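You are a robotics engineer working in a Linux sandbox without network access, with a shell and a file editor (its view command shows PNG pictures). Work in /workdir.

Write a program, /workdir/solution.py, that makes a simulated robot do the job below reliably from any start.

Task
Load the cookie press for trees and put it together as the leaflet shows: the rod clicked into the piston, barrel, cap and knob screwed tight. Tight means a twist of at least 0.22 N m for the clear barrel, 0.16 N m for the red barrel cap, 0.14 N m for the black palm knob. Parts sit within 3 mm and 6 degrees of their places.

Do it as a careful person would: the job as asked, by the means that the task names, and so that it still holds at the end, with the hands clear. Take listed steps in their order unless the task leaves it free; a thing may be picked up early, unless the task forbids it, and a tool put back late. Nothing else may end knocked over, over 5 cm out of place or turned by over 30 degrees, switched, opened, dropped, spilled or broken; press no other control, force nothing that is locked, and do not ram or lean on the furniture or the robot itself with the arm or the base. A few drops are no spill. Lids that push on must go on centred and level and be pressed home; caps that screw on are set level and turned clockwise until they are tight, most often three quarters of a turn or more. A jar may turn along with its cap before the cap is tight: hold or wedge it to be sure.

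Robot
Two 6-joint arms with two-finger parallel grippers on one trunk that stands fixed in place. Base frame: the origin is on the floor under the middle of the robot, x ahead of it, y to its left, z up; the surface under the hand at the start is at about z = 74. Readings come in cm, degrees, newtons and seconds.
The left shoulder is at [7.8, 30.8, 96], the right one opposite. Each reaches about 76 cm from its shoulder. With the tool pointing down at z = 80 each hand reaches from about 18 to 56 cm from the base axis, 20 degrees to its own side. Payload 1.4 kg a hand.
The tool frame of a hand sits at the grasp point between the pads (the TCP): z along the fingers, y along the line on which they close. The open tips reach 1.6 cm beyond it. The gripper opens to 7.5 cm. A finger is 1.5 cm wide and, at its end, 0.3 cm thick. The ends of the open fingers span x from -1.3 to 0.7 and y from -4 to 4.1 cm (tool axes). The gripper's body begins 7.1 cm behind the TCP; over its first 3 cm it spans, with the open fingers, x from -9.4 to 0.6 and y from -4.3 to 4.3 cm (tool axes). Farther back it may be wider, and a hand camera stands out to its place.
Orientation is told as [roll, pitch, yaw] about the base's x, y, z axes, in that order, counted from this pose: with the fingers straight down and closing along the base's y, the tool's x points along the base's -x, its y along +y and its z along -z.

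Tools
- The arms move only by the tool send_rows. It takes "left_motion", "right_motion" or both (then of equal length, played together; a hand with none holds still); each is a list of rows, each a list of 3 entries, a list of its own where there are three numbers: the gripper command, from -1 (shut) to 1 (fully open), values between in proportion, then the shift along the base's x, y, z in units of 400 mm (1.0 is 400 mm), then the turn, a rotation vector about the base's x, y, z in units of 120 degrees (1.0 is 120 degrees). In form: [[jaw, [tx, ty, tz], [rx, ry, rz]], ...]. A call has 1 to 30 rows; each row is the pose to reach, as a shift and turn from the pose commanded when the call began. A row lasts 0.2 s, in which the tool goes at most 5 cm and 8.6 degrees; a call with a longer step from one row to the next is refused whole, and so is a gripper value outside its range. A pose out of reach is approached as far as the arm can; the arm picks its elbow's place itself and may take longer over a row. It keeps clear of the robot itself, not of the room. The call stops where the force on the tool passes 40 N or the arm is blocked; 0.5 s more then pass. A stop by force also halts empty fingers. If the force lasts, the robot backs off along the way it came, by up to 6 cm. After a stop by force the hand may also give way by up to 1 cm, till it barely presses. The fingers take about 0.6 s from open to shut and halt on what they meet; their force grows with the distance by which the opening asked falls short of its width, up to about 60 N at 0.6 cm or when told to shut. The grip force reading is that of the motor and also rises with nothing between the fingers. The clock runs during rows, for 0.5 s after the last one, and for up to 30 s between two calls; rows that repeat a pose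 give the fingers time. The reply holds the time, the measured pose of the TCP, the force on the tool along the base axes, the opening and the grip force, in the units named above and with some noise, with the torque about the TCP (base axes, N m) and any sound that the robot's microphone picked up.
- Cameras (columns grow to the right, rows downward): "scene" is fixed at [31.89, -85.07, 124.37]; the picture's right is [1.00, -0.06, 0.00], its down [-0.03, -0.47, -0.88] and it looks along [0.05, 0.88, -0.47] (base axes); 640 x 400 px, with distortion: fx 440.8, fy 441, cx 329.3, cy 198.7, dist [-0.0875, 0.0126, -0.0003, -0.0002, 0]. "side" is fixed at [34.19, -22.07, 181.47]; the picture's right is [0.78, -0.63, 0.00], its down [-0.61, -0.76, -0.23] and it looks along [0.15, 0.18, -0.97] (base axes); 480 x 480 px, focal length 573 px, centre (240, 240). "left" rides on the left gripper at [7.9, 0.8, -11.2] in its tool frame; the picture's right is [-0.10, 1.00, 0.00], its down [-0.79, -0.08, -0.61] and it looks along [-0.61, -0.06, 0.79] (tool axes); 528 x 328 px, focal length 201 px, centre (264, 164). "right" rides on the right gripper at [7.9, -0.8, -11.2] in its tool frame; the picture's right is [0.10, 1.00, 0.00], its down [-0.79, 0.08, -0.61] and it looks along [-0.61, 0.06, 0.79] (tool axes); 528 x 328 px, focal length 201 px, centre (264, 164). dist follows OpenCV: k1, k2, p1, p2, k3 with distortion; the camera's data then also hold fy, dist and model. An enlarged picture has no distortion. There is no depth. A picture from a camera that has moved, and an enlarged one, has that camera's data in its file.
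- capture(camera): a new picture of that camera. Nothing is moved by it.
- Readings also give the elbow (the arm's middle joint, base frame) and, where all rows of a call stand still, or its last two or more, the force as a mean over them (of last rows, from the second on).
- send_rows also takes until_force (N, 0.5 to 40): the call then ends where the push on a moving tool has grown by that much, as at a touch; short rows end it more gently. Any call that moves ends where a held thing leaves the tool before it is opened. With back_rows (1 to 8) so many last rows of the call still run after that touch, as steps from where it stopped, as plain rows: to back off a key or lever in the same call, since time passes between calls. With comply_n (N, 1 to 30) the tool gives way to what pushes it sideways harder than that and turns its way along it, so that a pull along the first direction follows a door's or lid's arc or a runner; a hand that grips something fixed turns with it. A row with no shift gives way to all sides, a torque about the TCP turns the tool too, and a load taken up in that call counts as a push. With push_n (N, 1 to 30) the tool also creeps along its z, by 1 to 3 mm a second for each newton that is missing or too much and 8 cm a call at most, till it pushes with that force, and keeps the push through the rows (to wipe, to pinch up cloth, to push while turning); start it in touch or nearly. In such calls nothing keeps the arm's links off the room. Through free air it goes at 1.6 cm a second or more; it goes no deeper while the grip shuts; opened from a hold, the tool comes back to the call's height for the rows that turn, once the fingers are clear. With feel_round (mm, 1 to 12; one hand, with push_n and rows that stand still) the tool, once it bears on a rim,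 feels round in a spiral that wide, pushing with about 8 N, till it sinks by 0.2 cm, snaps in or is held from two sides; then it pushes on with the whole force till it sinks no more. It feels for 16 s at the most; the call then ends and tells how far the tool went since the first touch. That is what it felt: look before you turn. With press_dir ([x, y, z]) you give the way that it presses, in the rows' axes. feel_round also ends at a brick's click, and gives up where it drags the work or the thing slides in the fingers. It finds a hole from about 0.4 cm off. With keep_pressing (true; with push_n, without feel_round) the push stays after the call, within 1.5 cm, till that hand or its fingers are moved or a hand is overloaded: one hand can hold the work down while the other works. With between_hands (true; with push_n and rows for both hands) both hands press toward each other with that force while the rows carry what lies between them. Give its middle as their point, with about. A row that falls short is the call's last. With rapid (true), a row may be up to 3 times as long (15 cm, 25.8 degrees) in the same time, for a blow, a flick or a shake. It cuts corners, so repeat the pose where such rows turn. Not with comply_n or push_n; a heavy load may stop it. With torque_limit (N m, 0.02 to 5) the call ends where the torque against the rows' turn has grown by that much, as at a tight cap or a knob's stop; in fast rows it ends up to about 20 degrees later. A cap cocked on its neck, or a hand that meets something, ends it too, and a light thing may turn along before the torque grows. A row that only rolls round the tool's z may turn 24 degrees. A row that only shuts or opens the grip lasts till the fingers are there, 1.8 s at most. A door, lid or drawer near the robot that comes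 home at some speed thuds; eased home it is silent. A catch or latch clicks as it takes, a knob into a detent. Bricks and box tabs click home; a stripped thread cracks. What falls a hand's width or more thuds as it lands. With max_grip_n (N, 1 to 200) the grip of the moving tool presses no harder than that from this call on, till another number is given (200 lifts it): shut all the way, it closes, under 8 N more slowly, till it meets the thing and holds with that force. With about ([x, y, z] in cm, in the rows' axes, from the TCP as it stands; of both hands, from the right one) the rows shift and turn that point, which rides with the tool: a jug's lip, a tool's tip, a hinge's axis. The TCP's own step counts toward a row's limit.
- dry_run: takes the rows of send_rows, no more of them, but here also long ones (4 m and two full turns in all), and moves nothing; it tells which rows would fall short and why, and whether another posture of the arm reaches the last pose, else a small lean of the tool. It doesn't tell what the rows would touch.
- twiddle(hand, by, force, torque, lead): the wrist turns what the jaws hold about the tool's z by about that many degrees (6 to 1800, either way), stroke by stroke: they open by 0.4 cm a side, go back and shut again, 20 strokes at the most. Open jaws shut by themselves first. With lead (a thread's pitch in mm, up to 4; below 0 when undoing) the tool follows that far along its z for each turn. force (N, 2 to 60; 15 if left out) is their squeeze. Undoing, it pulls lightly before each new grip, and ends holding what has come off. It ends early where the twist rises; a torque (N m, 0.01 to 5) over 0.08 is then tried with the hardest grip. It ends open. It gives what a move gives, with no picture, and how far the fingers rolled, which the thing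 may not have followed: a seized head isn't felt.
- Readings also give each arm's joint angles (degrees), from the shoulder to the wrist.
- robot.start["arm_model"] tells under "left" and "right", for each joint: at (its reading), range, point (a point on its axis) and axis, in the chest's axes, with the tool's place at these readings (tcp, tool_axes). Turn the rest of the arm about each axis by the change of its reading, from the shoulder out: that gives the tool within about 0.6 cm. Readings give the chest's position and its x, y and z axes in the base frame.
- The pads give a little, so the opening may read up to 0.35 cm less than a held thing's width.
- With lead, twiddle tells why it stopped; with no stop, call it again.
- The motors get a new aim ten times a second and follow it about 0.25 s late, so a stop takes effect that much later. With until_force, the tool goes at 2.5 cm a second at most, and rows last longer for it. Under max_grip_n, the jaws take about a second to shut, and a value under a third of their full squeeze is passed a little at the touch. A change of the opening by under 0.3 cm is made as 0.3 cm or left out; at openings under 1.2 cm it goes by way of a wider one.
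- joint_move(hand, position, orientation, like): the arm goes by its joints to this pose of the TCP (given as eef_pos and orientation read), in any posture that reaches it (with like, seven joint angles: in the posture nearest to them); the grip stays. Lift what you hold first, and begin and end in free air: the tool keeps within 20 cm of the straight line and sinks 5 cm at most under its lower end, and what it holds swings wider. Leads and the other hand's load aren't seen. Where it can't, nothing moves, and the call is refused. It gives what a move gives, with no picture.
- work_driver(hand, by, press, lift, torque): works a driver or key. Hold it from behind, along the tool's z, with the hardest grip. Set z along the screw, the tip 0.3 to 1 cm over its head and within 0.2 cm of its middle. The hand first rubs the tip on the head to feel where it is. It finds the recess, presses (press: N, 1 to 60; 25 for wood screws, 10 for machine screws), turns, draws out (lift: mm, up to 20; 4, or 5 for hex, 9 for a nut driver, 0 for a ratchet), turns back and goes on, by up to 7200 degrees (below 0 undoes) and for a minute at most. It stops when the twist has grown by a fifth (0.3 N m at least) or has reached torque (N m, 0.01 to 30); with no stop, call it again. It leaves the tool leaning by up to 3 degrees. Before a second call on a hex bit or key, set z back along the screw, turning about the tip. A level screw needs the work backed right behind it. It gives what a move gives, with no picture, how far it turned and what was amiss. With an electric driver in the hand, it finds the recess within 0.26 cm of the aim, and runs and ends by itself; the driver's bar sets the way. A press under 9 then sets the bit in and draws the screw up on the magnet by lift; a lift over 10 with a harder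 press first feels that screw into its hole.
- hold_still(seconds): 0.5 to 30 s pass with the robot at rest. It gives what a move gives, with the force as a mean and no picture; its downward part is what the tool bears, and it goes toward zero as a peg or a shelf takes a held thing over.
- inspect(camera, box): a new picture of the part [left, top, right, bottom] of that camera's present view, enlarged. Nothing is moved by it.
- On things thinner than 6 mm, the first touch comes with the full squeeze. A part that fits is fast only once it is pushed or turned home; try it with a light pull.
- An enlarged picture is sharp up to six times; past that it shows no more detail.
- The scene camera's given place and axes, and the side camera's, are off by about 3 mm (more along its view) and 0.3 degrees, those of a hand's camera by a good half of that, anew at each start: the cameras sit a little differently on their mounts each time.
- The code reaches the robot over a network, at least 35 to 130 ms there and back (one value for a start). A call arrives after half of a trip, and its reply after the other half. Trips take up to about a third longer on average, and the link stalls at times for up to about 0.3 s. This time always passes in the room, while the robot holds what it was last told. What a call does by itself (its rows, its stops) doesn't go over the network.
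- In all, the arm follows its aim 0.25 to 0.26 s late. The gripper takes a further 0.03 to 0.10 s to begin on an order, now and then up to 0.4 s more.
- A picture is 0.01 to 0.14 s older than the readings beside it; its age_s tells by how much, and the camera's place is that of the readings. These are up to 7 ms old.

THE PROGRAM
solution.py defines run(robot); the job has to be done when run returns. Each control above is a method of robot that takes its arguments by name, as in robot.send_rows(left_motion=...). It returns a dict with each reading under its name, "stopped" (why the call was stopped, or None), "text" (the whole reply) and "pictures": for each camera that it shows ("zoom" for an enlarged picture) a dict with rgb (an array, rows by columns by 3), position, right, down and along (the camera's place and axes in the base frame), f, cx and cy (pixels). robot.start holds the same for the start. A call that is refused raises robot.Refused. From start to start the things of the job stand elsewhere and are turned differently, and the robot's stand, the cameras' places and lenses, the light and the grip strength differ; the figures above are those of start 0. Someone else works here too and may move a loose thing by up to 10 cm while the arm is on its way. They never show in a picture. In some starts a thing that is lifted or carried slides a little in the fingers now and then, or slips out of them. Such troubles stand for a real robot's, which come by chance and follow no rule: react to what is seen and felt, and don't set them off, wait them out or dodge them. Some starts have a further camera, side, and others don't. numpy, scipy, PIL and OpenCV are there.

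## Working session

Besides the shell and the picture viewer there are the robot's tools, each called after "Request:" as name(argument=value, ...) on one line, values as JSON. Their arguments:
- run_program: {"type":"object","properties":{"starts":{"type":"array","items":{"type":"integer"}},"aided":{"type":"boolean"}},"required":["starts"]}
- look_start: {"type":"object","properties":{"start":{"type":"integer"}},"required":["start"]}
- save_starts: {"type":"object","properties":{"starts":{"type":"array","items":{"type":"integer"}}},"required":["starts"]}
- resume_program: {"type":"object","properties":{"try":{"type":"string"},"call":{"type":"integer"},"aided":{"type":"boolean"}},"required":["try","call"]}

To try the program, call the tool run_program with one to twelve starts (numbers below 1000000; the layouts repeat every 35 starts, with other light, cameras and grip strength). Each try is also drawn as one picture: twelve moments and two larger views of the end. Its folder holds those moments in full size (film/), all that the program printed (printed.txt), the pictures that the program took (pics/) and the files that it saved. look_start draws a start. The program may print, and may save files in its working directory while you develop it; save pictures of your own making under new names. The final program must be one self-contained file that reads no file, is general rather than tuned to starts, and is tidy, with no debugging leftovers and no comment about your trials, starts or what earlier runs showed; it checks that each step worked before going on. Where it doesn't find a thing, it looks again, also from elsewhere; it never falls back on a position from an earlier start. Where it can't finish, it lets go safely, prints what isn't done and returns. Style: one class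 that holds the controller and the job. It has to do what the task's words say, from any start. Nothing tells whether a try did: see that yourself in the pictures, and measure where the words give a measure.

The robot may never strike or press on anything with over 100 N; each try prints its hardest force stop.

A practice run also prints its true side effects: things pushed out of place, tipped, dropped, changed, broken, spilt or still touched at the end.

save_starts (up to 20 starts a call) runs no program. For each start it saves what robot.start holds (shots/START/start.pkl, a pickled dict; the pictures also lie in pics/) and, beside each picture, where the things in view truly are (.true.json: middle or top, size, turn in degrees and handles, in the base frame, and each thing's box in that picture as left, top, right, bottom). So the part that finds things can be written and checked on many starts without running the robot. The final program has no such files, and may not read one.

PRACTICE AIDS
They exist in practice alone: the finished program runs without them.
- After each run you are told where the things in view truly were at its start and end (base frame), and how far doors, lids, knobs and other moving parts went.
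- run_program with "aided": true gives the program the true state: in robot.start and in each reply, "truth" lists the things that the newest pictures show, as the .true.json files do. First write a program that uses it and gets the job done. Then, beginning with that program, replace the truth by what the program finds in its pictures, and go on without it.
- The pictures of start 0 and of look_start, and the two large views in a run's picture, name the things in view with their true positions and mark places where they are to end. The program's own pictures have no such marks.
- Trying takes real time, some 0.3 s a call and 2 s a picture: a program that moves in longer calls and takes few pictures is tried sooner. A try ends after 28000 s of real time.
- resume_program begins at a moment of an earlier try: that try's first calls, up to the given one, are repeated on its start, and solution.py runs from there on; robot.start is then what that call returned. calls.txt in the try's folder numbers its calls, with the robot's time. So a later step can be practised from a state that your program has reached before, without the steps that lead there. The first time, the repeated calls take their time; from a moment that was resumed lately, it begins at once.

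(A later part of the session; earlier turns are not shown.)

```bash
cd /workdir; cat src/p1_head.py src/p3_space.py
```

```text
"""Loads the cookie press for trees and puts it together as its leaflet shows.

Lengths are in cm and angles in radians unless a name says otherwise. A pose is a pair (p, R).
Every part is a body of revolution, with p in the middle of its foot and R[:, 2] along its axis.
One Kalman filter holds the poses of the parts and the errors of arms and cameras. It is fed by
fitting the parts' outlines to pictures, and all motion is planned in its corrected frame.
"""
from types import SimpleNamespace as Record

import cv2
import numpy as np
from scipy import ndimage
from scipy.spatial import ConvexHull, cKDTree
from scipy.spatial.transform import Rotation

DEG = np.pi / 180
UP = np.array([0.0, 0.0, 1.0])
TOOL_DOWN = np.diag([-1.0, 1.0, -1.0])
HANDS = ("left", "right")
TABLE_Z = 74.0
FULL_OPENING = 7.5
TIP = 1.6  # how far the fingertips reach beyond the TCP


class Trouble(Exception):
    """A step did not work out."""


# ---------------------------------------------------------------- geometry

def unit(v):
    v = np.asarray(v, float)
    return v / np.maximum(np.linalg.norm(v, axis=-1, keepdims=True), 1e-12)


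def dot(a, b):
    return (a * b).sum(-1)


def wrap(angle):
    return (angle + np.pi) % (2 * np.pi) - np.pi


def turn(vector):
    return Rotation.from_rotvec(vector).as_matrix()


def turn_vector(R):
    return Rotation.from_matrix(R).as_rotvec()


def skew(v):
    return np.array([[0, -v[2], v[1]], [v[2], 0, -v[0]], [-v[1], v[0], 0]])


def swing(a, b):
    """The smallest rotation that takes direction a to direction b."""
    axis = np.cross(a, b)
    return turn(unit(axis) * np.arctan2(np.linalg.norm(axis), a @ b))


def angle_between(a, b):
    return np.arctan2(np.linalg.norm(np.cross(a, b)), a @ b)


def heading(angle):
    return np.stack([np.cos(angle), np.sin(angle), np.zeros_like(angle)], -1)


def along(axis):
    """Some frame whose z lies along the axis."""
    z = unit(axis)
    x = unit(np.cross([0, 1, 0] if abs(z[1]) < 0.9 else [1, 0, 0], z))
    return np.stack([x, np.cross(z, x), z], 1)


def compose(a, b):
    return a[0] + a[1] @ b[0], a[1] @ b[1]


def invert(a):
    return -a[1].T @ a[0], a[1].T


def blend(a, b, share):
    return a[0] + share * (b[0] - a[0]), turn(share * turn_vector(b[1] @ a[1].T)) @ a[1]


def shifted(pose, shift):
    return pose[0] + shift, pose[1]


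def turned(pose, centre, R):
    return centre + R @ (pose[0] - centre), R @ pose[1]


def lever(arm):
    """Maps the small motion (shift, turn) of a frame to that of a point at the end of the arm."""
    M = np.eye(6)
    M[:3, 3:] = -skew(arm)
    return M


def both(R):
    return np.kron(np.eye(2), R)


# ---------------------------------------------------------------- the gripper

def slab(*sections):
    """Face planes of the convex block through the sections (z, x from, x to, y from, y to)."""
    corners = [(x, y, z) for z, x0, x1, y0, y1 in sections for x in (x0, x1) for y in (y0, y1)]
    return np.unique(ConvexHull(corners).equations.round(6), axis=0)


FINGER = slab((1.75, -0.8, 0.9, -0.12, 0.45), (-5, -9.4, 1, -0.12, 2.3), (-7.1, -9.4, 1, -0.12, 2.3))
PALM = slab((-6.8, -9.6, 0.8, -5.5, 5.5), (-10, -9.6, 0.8, -5.5, 5.5))
WRIST = slab((-10, -7.6, -1.2, -3.2, 3.2), (-28, -9, 0, -4.5, 4.5))


def pierced(block, points, eye):
    """Which lines from the points to the eye pass through the convex block."""
    start = points @ block[:, :3].T + block[:, 3]
    slope = (eye @ block[:, :3].T + block[:, 3]) - start
    meet = -start / np.where(abs(slope) < 1e-9, 1e-9, slope)
    enter = np.where(slope < 0, meet, 0).max(1)
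    leave = np.where(slope >= 0, meet, 1).min(1)
    return np.maximum(enter, 0) < np.minimum(leave, 1)


# ---------------------------------------------------------------- the things on the table

def solid(profile, rims, sides, tint):
    """A body of revolution. The profile lists (radius, height) round its cross section; rims
    are the corners that show as circles, sides the segments that show as outlines."""
    profile = np.array(profile, float)
    radius, height = profile.max(0)
    cells = np.zeros((int(height / 0.02) + 3, int(radius / 0.02) + 3), np.uint8)
    cv2.fillPoly(cells, [np.round(profile / 0.02 + [0, 1]).astype(np.int32)], 1)
    return Record(flat=False, profile=profile, rims=rims, sides=sides, tint=tint, radius=radius,
                  height=height, half=np.array([radius, height / 2]),
                  girth=2 * np.pi * profile[rims, 0].sum() + 2 * height,
                  cells=cv2.erode(cells, np.ones((5, 5), np.uint8)) > 0)


def board(length, width, height, tint):
    x, y = length / 2, width / 2
    return Record(flat=True, tint=tint, height=height, half=np.array([x, y, height / 2]),
                  girth=2 * (length + width), block=slab((0, -x, x, -y, y), (height, -x, x, -y, y)),
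                  corners=np.array([(x, y, height), (-x, y, height), (-x, -y, height), (x, -y, height)]))


DISC = [(0, 0), (2.45, 0), (2.535, 0.11), (2.53, 0.3), (0, 0.3)]
SHAPES = {
    "leaflet": board(42.1, 30.25, 0.3, "white"),
    "coaster": solid([(0, 0), (4.1, 0), (4.183, 0.2), (4.2, 0.52), (4.1, 0.7), (0, 0.7)],
                     [2, 3], [], "white"),
    "cap": solid([(2.6, 0), (2.97, 0), (3, 1.2), (2.9, 1.6), (0.646, 2.1), (0.646, 1.3),
                  (2.6, 1.3)], [1, 2, 3, 4], [1], "red"),
    "disc": solid(DISC, [2, 3], [], "green"),
    "star": solid(DISC, [2, 3], [], "yellow"),
    "heart": solid(DISC, [2, 3], [], "pink"),
    "rack": board(25, 6, 0.6, "wood"),
    "dough": solid([(0, 0), (1.85, 0), (2.1, 0.25), (2.1, 7.35), (1.85, 7.6), (0, 7.6)],
                   [1, 2, 3, 4], [2], "tan"),
    "holder": solid([(0, 0), (2.4, 0), (2.4, 3), (0.7, 3), (0.7, 0.6), (0, 0.6)],
                    [1, 2], [1], "wood"),
    "piston": solid([(0, 0), (2.15, 0), (2.23, 0.14), (2.23, 0.74), (2.15, 0.8), (1, 0.8),
                     (1, 2.2), (0.75, 2.2), (0.622, 2.08), (0.622, 0.8), (0, 0.8)],
                    [2, 3, 6, 8], [2, 5], "white"),
    "collar": solid([(0.635, 0), (1.105, 0), (1.105, 2.4), (0.75, 2.4), (0.635, 2.3)],
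                    [1, 2, 4], [1], "orange"),
    "knob": solid([(0, 0), (1.174, 0), (1.993, 1.32), (2.062, 1.98), (1.797, 2.617), (0, 2.9)],
                  [1, 2, 4], [1, 2, 3], "black"),
    "ring": solid([(2.126, 0), (2.9, 0), (2.9, 1.2), (2.97, 1.2), (2.97, 2.6), (2.7, 2.6),
                   (2.6, 2.45), (2.6, 1.2), (2.126, 1.2)], [4, 5, 8], [], "steel"),
    "barrel": solid([(2.35, 0), (2.57, 0), (2.57, 10), (2.35, 10)], [1, 2], [1], "clear"),
    "rod": solid([(0, 0), (0.6, 0), (0.6, 9.85), (0.395, 9.85), (0.395, 10.9), (0.3, 11), (0, 11)],
                 [1, 2, 4], [1, 3], "steel"),
}


def middle(shape, pose):
    return pose[0] + pose[1][:, 2] * shape.height / 2


def within(shape, points):
    """Which points, given in the frame of a body of revolution, lie inside it."""
    row = np.clip((points[..., 2] / 0.02 + 1.5).astype(int), 0, shape.cells.shape[0] - 1)
    column = (np.hypot(points[..., 0], points[..., 1]) / 0.02 + 0.5).astype(int)
    return shape.cells[row, np.minimum(column, shape.cells.shape[1] - 1)]


def blocked(shape, points, eye):
    """Which points the thing hides from the eye, all in the thing's frame."""
    if shape.flat:
        return pierced(shape.block, points + 0.3 * unit(eye - points), eye)
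    rays, reach = unit(eye - points), np.linalg.norm(shape.half)
    centre = shape.height / 2 * UP - points
    nearest = dot(centre, rays)
    near = np.flatnonzero((dot(centre, centre) - nearest ** 2 < reach ** 2) & (nearest > -reach))
    depth = nearest[near, None] + np.arange(-reach, reach, 0.1)
    inside = within(shape, points[near, None] + depth[..., None] * rays[near, None])
    hidden = np.zeros(len(points), bool)
    hidden[near] = (inside & (depth > 0.1)).any(1) & (shape.tint != "clear")
    return hidden


def stretch(start, end, step):
    """Points along a straight edge and their tangents."""
    count = max(1, int(np.linalg.norm(end - start) / step))
    shares = (np.arange(count)[:, None] + 0.5) / count
    return start + shares * (end - start), np.tile(unit(end - start), (count, 1))


def outline(shape, eye, step):
    """Points on the edges that the thing shows to the eye and their tangents, in its frame."""
    if shape.flat:
        edges = [stretch(a, b, step) for a, b in zip(shape.corners, np.roll(shape.corners, 1, 0))]
        return [np.vstack(part) for part in zip(*edges)]
    edges = []
    for radius, height in shape.profile[shape.rims]:
        a = np.linspace(0, 2 * np.pi, max(12, int(2 * np.pi * radius / step)), endpoint=False)
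        edges.append((radius * heading(a) + height * UP, heading(a + np.pi / 2)))
    for k in shape.sides:
        (r0, z0), (r1, z1) = shape.profile[k:k + 2]
        cosine = (r0 + (r1 - r0) * (eye[2] - z0) / (z1 - z0)) / max(np.hypot(*eye[:2]), 1e-6)
        for sign in (1, -1) if abs(cosine) < 1 else ():
            out = heading(np.arctan2(eye[1], eye[0]) + sign * np.arccos(cosine))
            edges.append(stretch(r0 * out + z0 * UP, r1 * out + z1 * UP, step))
    points, tangents = (np.vstack(part) for part in zip(*edges))
    seen = ~blocked(shape, points, eye)
    return points[seen], tangents[seen]


# ---------------------------------------------------------------- the arms' kinematics

def arm_geometry(model, chest):
    """Link lengths and joint limits, for joint angles as solve_joints counts them."""
    used = [0, 1, 3, 4, 5, 6]
    point, axis = np.array(model["point"])[used] + chest, np.array(model["axis"])[used]
    tcp, axes = np.array(model["tcp"]) + chest, turn(turn_vector(np.array(model["tool_axes"]).T))
    wrist = point[5] + axis[5] * ((point[4] - point[5]) @ axis[5])
    arm = Record(foot=np.r_[point[0, :2], point[1, 2]], tcp=axes.T @ (tcp - wrist),
                 shoulder=np.linalg.norm((point[1] - point[0])[:2]),
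                 upper=np.linalg.norm(point[2] - point[1]),
                 fore=np.linalg.norm(point[3] - point[2]),
                 drop=np.linalg.norm(wrist - point[3]))
    angles = solve_joints(arm, tcp, axes)[0]
    sign = np.sign(dot(linkage(arm, angles).axes, axis))
    ends = (np.array(model["range"])[used] - np.array(model["at"])[used, None]) * DEG
    arm.limits = np.sort(angles[:, None] + sign[:, None] * ends, axis=1)
    return arm


def solve_joints(arm, p, R):
    """Joint angles for one or many tool poses, and the reach that is left over."""
    z = R[..., 2]
    wrist = p - R @ arm.tcp - arm.foot
    azimuth = np.arctan2(wrist[..., 1], wrist[..., 0])
    out, hinge = heading(azimuth), heading(azimuth + np.pi / 2)
    side_axis = unit(np.cross(z, hinge))
    drop = np.cross(hinge, side_axis)
    span = wrist - arm.drop * drop - arm.shoulder * out
    length = np.linalg.norm(span, axis=-1)
    cosine = (length ** 2 - arm.upper ** 2 - arm.fore ** 2) / (2 * arm.upper * arm.fore)
    elbow = np.arccos(np.clip(cosine, -1, 1))
    shoulder = (np.arctan2(dot(span, out), span[..., 2])
                - np.arctan2(arm.fore * np.sin(elbow), arm.upper + arm.fore * np.cos(elbow)))
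    pitch = wrap(np.arctan2(dot(drop, out), drop[..., 2]) - shoulder - elbow)
    side = np.arctan2(dot(z, np.cross(side_axis, drop)), dot(z, drop))
    roll = np.arctan2(dot(R[..., 1], side_axis), dot(R[..., 1], np.cross(side_axis, z)))
    return np.stack([azimuth, shoulder, elbow, pitch, side, roll], -1), arm.upper + arm.fore - length


def linkage(arm, angles):
    """The tool pose, and each joint's axis and a point on it, for one or many sets of angles."""
    a = [angles[..., k, None] for k in range(6)]
    out, hinge = heading(angles[..., 0]), heading(angles[..., 0] + np.pi / 2)

    def link(angle):
        return np.sin(angle) * out + np.cos(angle) * UP

    foot = arm.foot + 0 * out
    shoulder = foot + arm.shoulder * out
    elbow = shoulder + arm.upper * link(a[1])
    knuckle = elbow + arm.fore * link(a[1] + a[2])
    drop = link(a[1] + a[2] + a[3])
    wrist = knuckle + arm.drop * drop
    side_axis = np.cross(drop, hinge)
    z = np.cos(a[4]) * drop + np.sin(a[4]) * np.cross(side_axis, drop)
    y = np.cos(a[5]) * np.cross(side_axis, z) + np.sin(a[5]) * side_axis
    R = np.stack([np.cross(y, z), y, z], -1)
    return Record(p=wrist + R @ arm.tcp, R=R,
                  axes=np.stack([UP + 0 * out, hinge, hinge, hinge, side_axis, z], -2),
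                  points=np.stack([foot, shoulder, elbow, knuckle, wrist, wrist], -2))


def weight_torques(chain):
    """Roughly what the arm's own weight puts on each joint, in N m."""
    _, shoulder, elbow, knuckle, wrist, _ = np.moveaxis(chain.points, -2, 0)
    loads = [(1, 12, (shoulder + elbow) / 2), (2, 10, (elbow + knuckle) / 2),
             (3, 5, wrist), (5, 8, wrist + 4.6 * chain.R[..., 2])]
    return sum(dot(np.cross(at[..., None, :] - chain.points, -UP), chain.axes)
               * (np.arange(6) <= last) * newtons / 100 for last, newtons, at in loads)


# An arm's errors: offset, sag per N m and play of each joint, then shift and turn of its foot.
PLAY = np.array([0.1, 0.1, 0.15, 0.25, 0.25, 0.3]) * DEG
ARM_SPREAD = np.r_[np.array([0.8, 0.8, 0.8, 3, 3, 3]) * DEG,
                   np.array([0, 0.05, 0.08, 0.4, 0.6, 0.1]) * DEG,
                   PLAY, [0.5] * 3, [0.25 * DEG] * 3]
ARM_TYPICAL = np.r_[np.zeros(6), np.array([0, 0.07, 0.1, 0.8, 1.3, 0]) * DEG, np.zeros(12)]


def joint_errors(arm, angles):
    torques = weight_torques(linkage(arm, angles))
    return arm.error[:6] + arm.error[6:12] * torques + arm.error[12:18], torques


def true_tool(arm, angles):
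    """Where the tool truly is at these joint readings, and how the arm's errors move it."""
    errors, torques = joint_errors(arm, angles)
    chain = linkage(arm, angles + errors)
    pose = shifted(turned((chain.p, chain.R), arm.foot, turn(arm.error[21:])), arm.error[18:21])
    joints = np.vstack([np.cross(chain.axes, chain.p - chain.points).T, chain.axes.T])
    return pose, np.hstack([joints, joints * torques, joints, lever(chain.p - arm.foot)])


def joint_readings(arm, p, R):
    """What the joints read when the tool truly is at one or many poses, and the spare reach."""
    back = turn(-arm.error[21:])
    true, spare = solve_joints(arm, (p - arm.error[18:21] - arm.foot) @ back.T + arm.foot, back @ R)
    return true - joint_errors(arm, true - joint_errors(arm, true)[0])[0], spare


GIVE = np.array([0.72, 0.79, 0.82, 6.5, 7, 5.7]) * DEG  # how far each joint yields per N m


def pressing(arm, angles, force):
    """The joint readings to ask for so that the tool, held up at these, pushes with a pure force."""
    chain = linkage(arm, angles)
    return angles + GIVE * (np.cross(chain.axes, chain.p[..., None, :] - chain.points) @ force) / 100


# ---------------------------------------------------------------- room to move

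def hand_spheres(opening):
    """Spheres (x, y, z, radius) that fill the gripper, in the tool's frame."""
    spheres = [(x, y, -8.3, 1.3) for x in (-8.2, -5.6, -3.2, -0.6) for y in (-4, -2, 0, 2, 4)]
    spheres += [(x, y, -6.3, 0.9) for x in (-8.5, -0.2) for y in (-2.4, -1.2, 0, 1.2, 2.4)]
    spheres += [(-4.4, 0, z, 3.3) for z in (-11.5, -14, -16.6, -19)]
    spheres += [(x, 0, -12, 1) for x in (0, 2, 4, 6)] + [(8.9, y, -12.3, 1.8) for y in (-0.8, 0.8)]
    for z in (1.45, 0.8, 0, -1, -2, -3, -4, -5, -6.5):
        back = np.interp(z, [-5, -4, -2, 0, TIP], [-9.5, -6.8, -3.8, -2, -0.5])
        r = np.interp(z, [-5, TIP], [1.1, 0.15])
        for x in np.linspace(back + r, 0.7 - r, int(2 - back / 1.4)):
            spheres += [(x, side * (opening / 2 + r), z, r) for side in (1, -1)]
    return np.array(spheres)


def body_spheres(shape, pose):
    """Small spheres all round a body."""
    rim = (shape.radius - 0.3) * heading(np.arange(10) * np.pi / 5)
    heights = np.linspace(0.15, shape.height - 0.15, int(2 + shape.height / 2))
    points = (rim + heights[:, None, None] * UP).reshape(-1, 3)
    return np.c_[points @ pose[1].T + pose[0], np.full(len(points), 0.3)]


def arm_spheres(arm, angles, carried):
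    """Centres and radii of the spheres on the tool and along the links, for many joint readings."""
    chain = linkage(arm, angles + joint_errors(arm, angles)[0])
    _, shoulder, elbow, knuckle, wrist, _ = np.moveaxis(chain.points, -2, 0)
    links = [a + share * (b - a) for a, b, count in ((elbow, knuckle, 6), (elbow, shoulder, 2))
             for share in np.linspace(0.4 if count == 2 else 0, 0.6 if count == 2 else 1, count)]
    links += [wrist + 6.5 * chain.axes[:, 4]]
    centres = np.concatenate([chain.p[:, None] + carried[:, :3] @ chain.R.transpose(0, 2, 1),
                              np.stack(links, 1)], 1)
    centres = (centres - arm.foot) @ turn(arm.error[21:]).T + arm.foot + arm.error[18:21]
    return centres, np.r_[carried[:, 3], [4.3] * len(links)]


def gaps_to(spheres, centres, radii):
    """The least gap between the spheres of an arm that stands and each of many sets of spheres."""
    apart, nearest = cKDTree(spheres[0][0]).query(centres, distance_upper_bound=14)
    return (apart - np.r_[spheres[1], 0][nearest] - radii).min(1)


def box(centre, axes, half):
    return Record(centre=np.array(centre, float), axes=axes, half=np.array(half, float))


def bulk(shape, pose):
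    return box(middle(shape, pose), pose[1], shape.half)


def distance(solid, points):
    """Signed distance from a box, or from a cylinder if it has only two half sizes."""
    local = abs((points - solid.centre) @ solid.axes)
    if len(solid.half) == 2:
        local = np.stack([np.hypot(local[..., 0], local[..., 1]), local[..., 2]], -1)
    over = local - solid.half
    return np.sqrt((np.maximum(over, 0) ** 2).sum(-1)) + np.minimum(over.max(-1), 0)


TORSO = box([0, 0, 45], np.eye(3), [13.5, 40, 47.5])
TORSO_BLOCK = slab((0, -13.5, 13.5, -40, 40), (92.5, -13.5, 13.5, -40, 40))


def other_hand(hand):
    return HANDS[1 - HANDS.index(hand)]


def station(hand, x, y, z, yaw, tilt):
    """A tool pose, given for the left hand with its angles in degrees, and mirrored for the right."""
    side = 1 if hand == "left" else -1
    return np.array([x, side * y, z], float), turn(side * yaw * DEG * UP) @ turn([0, -tilt * DEG, 0]) @ TOOL_DOWN


HOME = (26, 38, 106, 10, 20)
LOOKOUTS = [(27, 26, 100, -10, 0), (36, 24, 106, -15, 30), (36, 10, 104, -20, 16), (42, 36, 100, 10, 12)]
BEST_SITE = np.array([30.5, 0, TABLE_Z])


def gripped(height, depth, tilt):
    """A part's pose in the tool's frame. Its axis at this height lies so deep beyond the TCP, and
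    the tool leans from straight down that axis by the tilt, in degrees, camera side down."""
    R = TOOL_DOWN @ turn([0, tilt * DEG, 0])
    return depth * UP - height * R[:, 2], R


def holds(height, depth, *tilts):
    return [gripped(height, depth, tilt) for tilt in tilts]


def spun(pose, grip, angles):
    """Tool poses for a grip, given in a part's frame, turned by these angles about its axis."""
    spins = pose[1] @ turn(np.outer(angles, UP))
    return pose[0] + spins @ grip[0], spins @ grip[1]


SPINS = np.arange(-180, 180, 7.5) * DEG


def widest_arc(free):
    """The first and the last spin of the longest unbroken run of free ones."""
    labels, count = ndimage.label(free)
    return SPINS[labels == np.bincount(labels)[1:].argmax() + 1][[0, -1]] if count else np.zeros(2)


# ---------------------------------------------------------------- what goes where

def fitting(guide, entry, seat, width, squeeze, good, spare=(), rim=None, two_way=False):
    """A part goes in along the axis of its guide, meets it with its foot at the entry height and
    comes to rest at the seat. It is so wide where it is held. With the good holds it can be
    fitted, with the spare ones only moved; the fingers have to stay above the rim."""
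    return Record(guide=guide, entry=entry, seat=seat, width=width, squeeze=squeeze, good=good,
                  spare=good + list(spare), rim=rim, two_way=two_way)


FITS = {
    "ring": fitting(None, 0, 0, 5.9, 30, holds(1.8, 0.6, 0, 15, 30, -15), holds(2.2, 0.6, 42)),
    "disc": fitting("ring", 2.6, 1.2, 5.0, 20, holds(0.15, 1.4, 0) + holds(0.15, 1.1, 15, 30),
                    holds(0.15, 1.0, 42), rim=2.6, two_way=True),
    "barrel": fitting("ring", 2.6, 2.1, 5.05, 35, holds(9, 0, 0) + holds(7.5, 0.3, 30, -45, -60, 60),
                      holds(5, 0.3, 45, 75, 90, -75, -90), two_way=True),
    "dough": fitting("barrel", 10, 0, 4.1, 3, holds(6.2, 1.6, 0, 15) + holds(6.6, 1, 30, 45, -45),
                     holds(3.8, 0.5, 60, 90, -60, -90), rim=10, two_way=True),
    "piston": fitting("barrel", 10, 7.6, 1.9, 25, holds(1, 1.6, 0) + holds(1.3, 1.3, 15, 30),
                      holds(1.6, 1.1, 42), rim=9.4),
    "rod": fitting("piston", 2.2, 0.8, 1.1, 60, holds(8, 0.5, 0, 15, 30, -20),
                   holds(8, 0.5, 45, 60, -45)),
    "cap": fitting("rod", 11, 1.0, 5.9, 40, holds(0.55, 1.5, -13), holds(0.9, 1.1, 0, 15, 30, 42)),
    "collar": fitting("rod", 11, 2.5, 2.1, 20, holds(1.2, 1.4, 0, -15) + holds(1.4, 1.2, 15, 30),
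                      holds(1.5, 1, 42), rim=5.4, two_way=True),
    "knob": fitting("rod", 11, 10.5, 4.05, 40, holds(1.9, 0.8, 0), holds(1.9, 0.7, 15, 30, 42)),
}


def thread(base, seat, pitch, turns, twist, hold, steadied, steady_holds, lift=0):
    """A part screws down to the seat on its base and is tightened with this twist, in N m, while
    the other hand holds the steadied part. The stack is lifted where that hand needs the room."""
    return Record(base=base, seat=seat, pitch=pitch, turns=turns, twist=twist, grip=invert(hold),
                  steadied=steadied, steady_holds=steady_holds, lift=lift)


THREADS = {
    "barrel": thread("ring", 1.5, 0.2, 3.1, 0.5, gripped(9, 0, 0), "ring", holds(1.3, 0.3, 75, 65), 9),
    "cap": thread("barrel", 8.8, 0.2, 3.1, 0.4, gripped(0.55, 1.5, -13), "barrel",
                  holds(5.3, 0.3, -62, -55)),
    "knob": thread("rod", 9.85, 0.13, 5, 0.28, gripped(1.9, 0.8, 0), "rod", holds(7.3, 0.5, -65, -75)),
}
```

```bash
cd /workdir; cat src/p2_fit.py
```

```text
# ---------------------------------------------------------------- pictures

# Ranges of hue in degrees, saturation and brightness.
TINTS = {
    "table": ((200, 232), (0.16, 0.7), (0.14, 0.7)),
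    "red": ((-14, 9), (0.55, 1), (0.12, 1)),
    "orange": ((8, 29), (0.62, 1), (0.12, 1)),
    "yellow": ((32, 58), (0.68, 1), (0.45, 1)),
    "wood": ((24, 50), (0.3, 0.8), (0.15, 0.85)),
    "tan": ((28, 60), (0.2, 0.7), (0.25, 1)),
    "green": ((90, 185), (0.25, 1), (0.1, 1)),
    "pink": ((-50, -5), (0.2, 0.62), (0.35, 1)),
    "white": ((-90, 270), (0, 0.22), (0.33, 1)),
    "black": ((-90, 270), (0, 1), (0, 0.17)),
    "steel": ((-90, 270), (0, 0.6), (0, 1)),
    "clear": ((150, 228), (0.04, 0.5), (0.2, 1)),
}


def tinted(colours, tint):
    low, high = np.array(TINTS[tint], np.float32).T
    return ((colours >= low) & (colours <= high)).all(-1)


def as_view(picture):
    """A picture freed of distortion, with its colours, and in tones with even noise."""
    rgb, f = np.asarray(picture["rgb"], np.uint8), picture["f"]
    centre = np.array([picture["cx"], picture["cy"]]) - 0.5
    distortion = np.array(picture.get("dist", np.zeros(5)), float)
    if distortion.any():
        rgb = cv2.undistort(rgb, np.array([[f, 0, centre[0]], [0, f, centre[1]], UP]), distortion)
    axes = np.stack([picture["right"], picture["down"], picture["along"]], 1)
    colours = cv2.cvtColor(cv2.GaussianBlur(rgb.astype(np.float32) / 255, (0, 0), 0.8), cv2.COLOR_RGB2HSV)
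    colours[..., 0] = (colours[..., 0] + 90) % 360 - 90
    return Record(rgb=rgb, f=f, centre=centre, size=np.array(rgb.shape[1::-1]), bulge=distortion[0],
                  pose=(np.array(picture["position"], float), turn(turn_vector(axes))), colours=colours,
                  tone=cv2.GaussianBlur(16 * np.sqrt(rgb.astype(np.float32) + 8), (0, 0), 0.8))


def project(view, points):
    local = (points - view.pose[0]) @ view.pose[1]
    return view.centre + view.f * local[..., :2] / np.maximum(local[..., 2:], 0.1)


def framed(view, points, border=3):
    pixels = project(view, points)
    return ((pixels > border) & (pixels < view.size - 1 - border)).all(-1)


def sample(image, pixels):
    """An image's values at the pixels, or at its border for those beyond it."""
    column, row = (np.clip(pixels[..., k] + 0.5, 0, image.shape[1 - k] - 1).astype(int) for k in (0, 1))
    return image[row, column]


# ---------------------------------------------------------------- fitting outlines to pictures

def nudged(pose, motion):
    return pose[0] + motion[:3], turn(motion[3:6]) @ pose[1]


def visible_outline(view, shape, pose, hidden, count):
    """About so many outline points in the body's frame, less those that can't be seen."""
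    points, tangents = outline(shape, (view.pose[0] - pose[0]) @ pose[1], shape.girth / count)
    world = points @ pose[1].T + pose[0]
    seen = framed(view, world) & ~hidden(world)
    return Record(points=points[seen], tangents=tangents[seen], share=seen.mean(), tint=shape.tint,
                  inner=0.8 * points[seen] + 0.1 * shape.height * UP)


def edge_model(view, edges, pose):
    """Pixels and normals of outline points, and their motion as the body shifts, turns, swells."""
    arms = edges.points @ pose[1].T
    local = (arms + pose[0] - view.pose[0]) @ view.pose[1]
    depth, axes = np.maximum(local[:, 2:], 0.1), view.pose[1].T
    slope = (axes[:2] - (local[:, :2] / depth)[..., None] * axes[2]) * (view.f / depth)[..., None]
    outward = unit(edges.points * [1, 1, 0]) @ pose[1].T
    direction = unit(dot(slope, (edges.tangents @ pose[1].T)[:, None]))
    return Record(pixels=view.centre + view.f * local[:, :2] / depth,
                  normals=direction[:, ::-1] * [1, -1],
                  inner=project(view, edges.inner @ pose[1].T + pose[0]),
                  motion=np.concatenate([slope, np.cross(arms[:, None], slope),
                                         slope @ outward[..., None]], 2))


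def nearest_edges(view, pixels, normals, reach):
    """Offset along each normal to the likeliest edge, and the contrast of that edge."""
    offsets = np.arange(-reach - 1.5, reach + 1.6, 0.5)
    profile = 0
    for side in (-1.5, 0, 1.5):
        at = (pixels + side * normals[:, ::-1] * [1, -1])[:, None] + offsets[:, None] * normals[:, None]
        profile = profile + cv2.remap(view.tone, at.astype(np.float32), None, cv2.INTER_LINEAR,
                                      borderMode=cv2.BORDER_REPLICATE) / 3
    slope = np.linalg.norm(profile[:, 2:] - profile[:, :-2], axis=2)
    before, here, after, offsets = slope[:, :-2], slope[:, 1:-1], slope[:, 2:], offsets[2:-2]
    merit = ((here >= before) & (here > after)) * np.minimum(here, 25)
    best = np.arange(len(pixels)), (merit * np.exp(-1.4 * (offsets / reach) ** 2)).argmax(1)
    bend = np.minimum(before[best] - 2 * here[best] + after[best], -1e-6)
    return offsets[best[1]] + 0.25 * np.clip((before[best] - after[best]) / bend, -1, 1), merit[best]


def edge_maps(view, blur):
    """How strongly an edge runs near each second pixel, for eight directions of its normal."""
    gx, gy = (cv2.Sobel(view.tone, cv2.CV_32F, *order) / 8 for order in ((1, 0), (0, 1)))
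    xx, xy, yy = (cv2.pyrDown(dot(a, b)) for a, b in ((gx, gx), (gx, gy), (gy, gy)))
    maps = []
    for c, s in heading(np.arange(8) * np.pi / 8)[:, :2].astype(np.float32):
        strength = np.sqrt(np.clip(c * c * xx + 2 * c * s * xy + s * s * yy, 0, 64)) / 8
        maps.append(cv2.GaussianBlur(strength, (0, 0), blur / 2) * max(1, blur / 3))
    return np.pad(maps - 0.8 * np.mean(maps, 0), ((0, 0), (1, 1), (1, 1)))


def likely_motions(view, model, tint, prior):
    """A few distinct small motions under which the outline lies near edges round its tint."""
    root = np.linalg.cholesky(prior)
    motion = model.motion[..., :6] @ root
    spread = np.sqrt((motion ** 2).sum((1, 2)).mean())
    if spread < 1.5:
        return [np.zeros(6)]
    random = np.random.default_rng(0)
    maps, matches = edge_maps(view, np.clip(spread / 8, 1.2, 6)), tinted(view.colours, tint)
    bins = np.round(np.arctan2(*model.normals.T[::-1]) * 8 / np.pi).astype(int) % 8
    draws = 1.4 * random.standard_normal((2500, 6))
    for scatter in (0.4, 0.2, None):
        moves = np.tensordot(draws, motion, (1, 2))
        at = np.clip(((model.pixels + moves) / 2 + 1.5).astype(int), 0, np.array(maps.shape[:0:-1]) - 1)
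        merit = (120 * maps[bins, at[..., 1], at[..., 0]].mean(1)
                 + 20 * sample(matches, model.inner + moves).mean(1) - dot(draws, draws) / 2)
        draws = draws[np.argsort(-merit)]
        if scatter:
            draws = np.repeat(draws[:60], 20, 0) + scatter * random.standard_normal((1200, 6))
    across, chosen = dot(motion.transpose(2, 0, 1), model.normals), []
    while len(draws) and len(chosen) < 3:
        chosen.append(root @ draws[0])
        draws = draws[((draws - draws[0]) @ across).std(1) > 2]
    return chosen + [np.zeros(6)]


def refine(view, edges, pose, prior, motion):
    """Pulls the outline onto the nearest edges; tells how well it fits and what it measures."""
    firmness = np.diag([0.0] * 6 + [1 / 0.012 ** 2])
    stiffness = firmness + np.pad(np.linalg.inv(prior), (0, 1))
    motion = np.r_[motion, 0]
    for reach in (7, 5, 4, 3, 2.5):
        model = edge_model(view, edges, nudged(pose, motion))
        rows = dot(model.motion.transpose(2, 0, 1), model.normals).T
        start = model.pixels + model.normals * rows[:, 6:] * motion[6]
        offsets, contrast = nearest_edges(view, start, model.normals, reach)
        values = offsets + rows @ motion
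        for _ in range(4):
            misses = values - rows @ motion
            weights = np.clip(contrast / 8, 0, 1) / (1 + (4 * misses / reach) ** 2) * 150 / len(rows)
            info, pull = rows.T @ (rows * weights[:, None]), rows.T @ (weights * values)
            motion = np.linalg.solve(info + stiffness, pull)
    support = np.mean(np.clip((contrast - 1.5) / 3, 0, 1) * np.exp(-(misses / 1.2) ** 2))
    info = info + firmness
    return Record(motion=motion[:6], support=support, surprise=motion @ stiffness @ motion,
                  match=tinted(sample(view.colours, model.inner), edges.tint).mean(), share=edges.share,
                  info=info[:6, :6] - np.outer(info[6, :6], info[6, :6]) / info[6, 6],
                  pull=pull[:6] - info[6, :6] * pull[6] / info[6, 6])


def fit_outline(view, shape, pose, prior, hidden):
    """The best fit of a body near its expected pose, or None if too little of it is in sight."""
    prior = prior + 1e-7 * np.eye(6)
    few = visible_outline(view, shape, pose, hidden, 200)
    if few.share < 0.3:
        return None
    fits = [refine(view, few, pose, prior, motion)
            for motion in likely_motions(view, edge_model(view, few, pose), shape.tint, prior)]
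    motion = max(fits, key=lambda fit: 80 * fit.support + 20 * fit.match - fit.surprise / 2).motion
    many = visible_outline(view, shape, nudged(pose, motion), hidden, 600)
    return refine(view, many, pose, prior, motion) if many.share > 0.3 else None


def missed(results):
    """Whether some look should have shown a thing and none did."""
    return False in results and True not in results


def as_measurement(fit, sight_line):
    """Rows, values and noise by which a fit measures the body's motion against the camera."""
    strength, directions = np.linalg.eigh(fit.info)
    root, directions = np.sqrt(strength[strength > 0.01]), directions.T[strength > 0.01]
    rows = root[:, None] * directions
    floor = np.diag([0.01 ** 2] * 3 + [(0.25 * DEG) ** 2] * 3)
    floor[:3, :3] += np.outer(sight_line, sight_line) * 0.002 ** 2
    return rows, directions @ fit.pull / root, np.eye(len(root)) + rows @ floor @ rows.T



# ---------------------------------------------------------------- searching pictures

GRID = np.stack(np.meshgrid(np.arange(14.0, 90), np.arange(-70.0, 71), [TABLE_Z], indexing="ij"), -1)[:, :, 0]


def rests(name, fallen):
    """The ways in which a thing may rest: the height of its middle, and how it is turned."""
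    shape = SHAPES[name]
    if name == "leaflet":
        return [(13.3, turn(yaw * DEG * UP) @ turn([60 * DEG, 0, 0])) for yaw in range(-170, -9, 5)]
    if name in ("disc", "star", "heart"):
        return [(height, np.eye(3)) for height in (2.35, 0.15)[:1 + fallen]]
    if name == "rack" or name == "rod" and not fallen:
        return []
    ways = [(shape.height / 2, np.eye(3))]
    if name in ("barrel", "dough") or fallen and name in ("rod", "collar"):
        step = 6 if name == "rod" else 15
        ways += [(shape.radius, along(heading(yaw * DEG))) for yaw in range(0, 180, step)]
    return ways


def silhouette(shape, R, sights):
    """Offsets from a thing's middle to points round its silhouette, for many lines of sight."""
    if shape.flat:
        return np.tile(outline(shape, None, shape.girth / 30)[0] @ R.T, (len(sights), 1, 1))
    side = unit(np.cross(sights, R[:, 2]))[:, None]
    forward = np.cross(R[:, 2], side) * np.sign(sights @ R[:, 2])[:, None, None]
    angles = np.linspace(0, np.pi, 7)[:, None]
    end = shape.radius * (np.cos(angles) * side - np.sin(angles) * forward) + shape.height / 2 * R[:, 2]
    flanks = np.linspace(-0.3, 0.3, 2 + int(shape.height / 3))[:, None] * shape.height * R[:, 2]
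    half = np.concatenate([end, shape.radius * side + flanks], 1)
    return np.concatenate([half, -half], 1)


def likeness(view, shape, centres, R):
    """How much the picture looks as if the thing's middle were at each of these places."""
    sights = unit(centres - view.pose[0])
    rim = silhouette(shape, R, sights)
    out = 0.7 * unit(rim - dot(rim, sights[:, None])[..., None] * sights[:, None])
    inside, outside = (sample(view.colours, project(view, centres[:, None] + offsets)) for offsets in
                       (np.concatenate([rim - 0.6 * out, (0.9 if shape.flat else 0.5) * rim], 1), rim + out))
    own, beyond, table = tinted(inside, shape.tint), tinted(outside, shape.tint), tinted(outside, "table")
    if shape.tint in ("clear", "steel"):
        level = np.median(outside[..., 2], axis=1, keepdims=True) + 0.02
        own, beyond = (matches & (stands_out(colours, level, shape.tint))
                       for matches, colours in ((own, inside), (beyond, outside)))
    ground = (table | tinted(outside, "wood")).mean(1)
    return own.mean(1) - (0.3 if shape.flat else 0.8) * beyond.mean(1) + np.minimum(ground, 0.5)


def stands_out(colours, level, tint):
    """Clear plastic is paler than the table round it, and steel darker, paler or greyer."""
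    ratio = colours[..., 2] / level
    return ratio > 1.13 if tint == "clear" else (ratio < 0.75) | (ratio > 1.4) | (colours[..., 1] < 0.2)


def sightings(view, shape, ways, usable):
    """The places of its middle and the turns at which a picture may show the thing, best first."""
    found, chosen = [], []
    cells = (GRID[::2, ::2] if shape.flat else GRID).reshape(-1, 3)
    for height, R in ways:
        centres = cells[framed(view, cells + height * UP, 0)] + height * UP
        merit = likeness(view, shape, centres, R)
        best = np.argsort(-merit)[:min(1500 // len(ways), (merit > 0.9).sum())]
        found += [(merit[k], centres[k], R) for k in best[usable(centres[best])]]
    for _, centre, R in sorted(found, key=lambda sighting: -sighting[0]):
        sight = centre - view.pose[0]
        if all(np.linalg.norm(np.cross(sight, unit(other - view.pose[0]))) > 2.5
               or abs(R[:, 2] @ turns[:, 2]) < 0.8 for other, turns in chosen):
            chosen.append((centre, R))
        if len(chosen) == 10:
            break
    return chosen


def grazed(centres, radius, points, eye):
    """Which lines from the points to the eye pass through a sphere round one of the centres."""
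    rays, offsets = (eye - points)[:, None], centres - points[:, None]
    nearest = np.clip(dot(offsets, rays) / dot(rays, rays), 0, 1)[..., None] * rays
    return (np.linalg.norm(offsets - nearest, axis=2) < radius).any(1)
```

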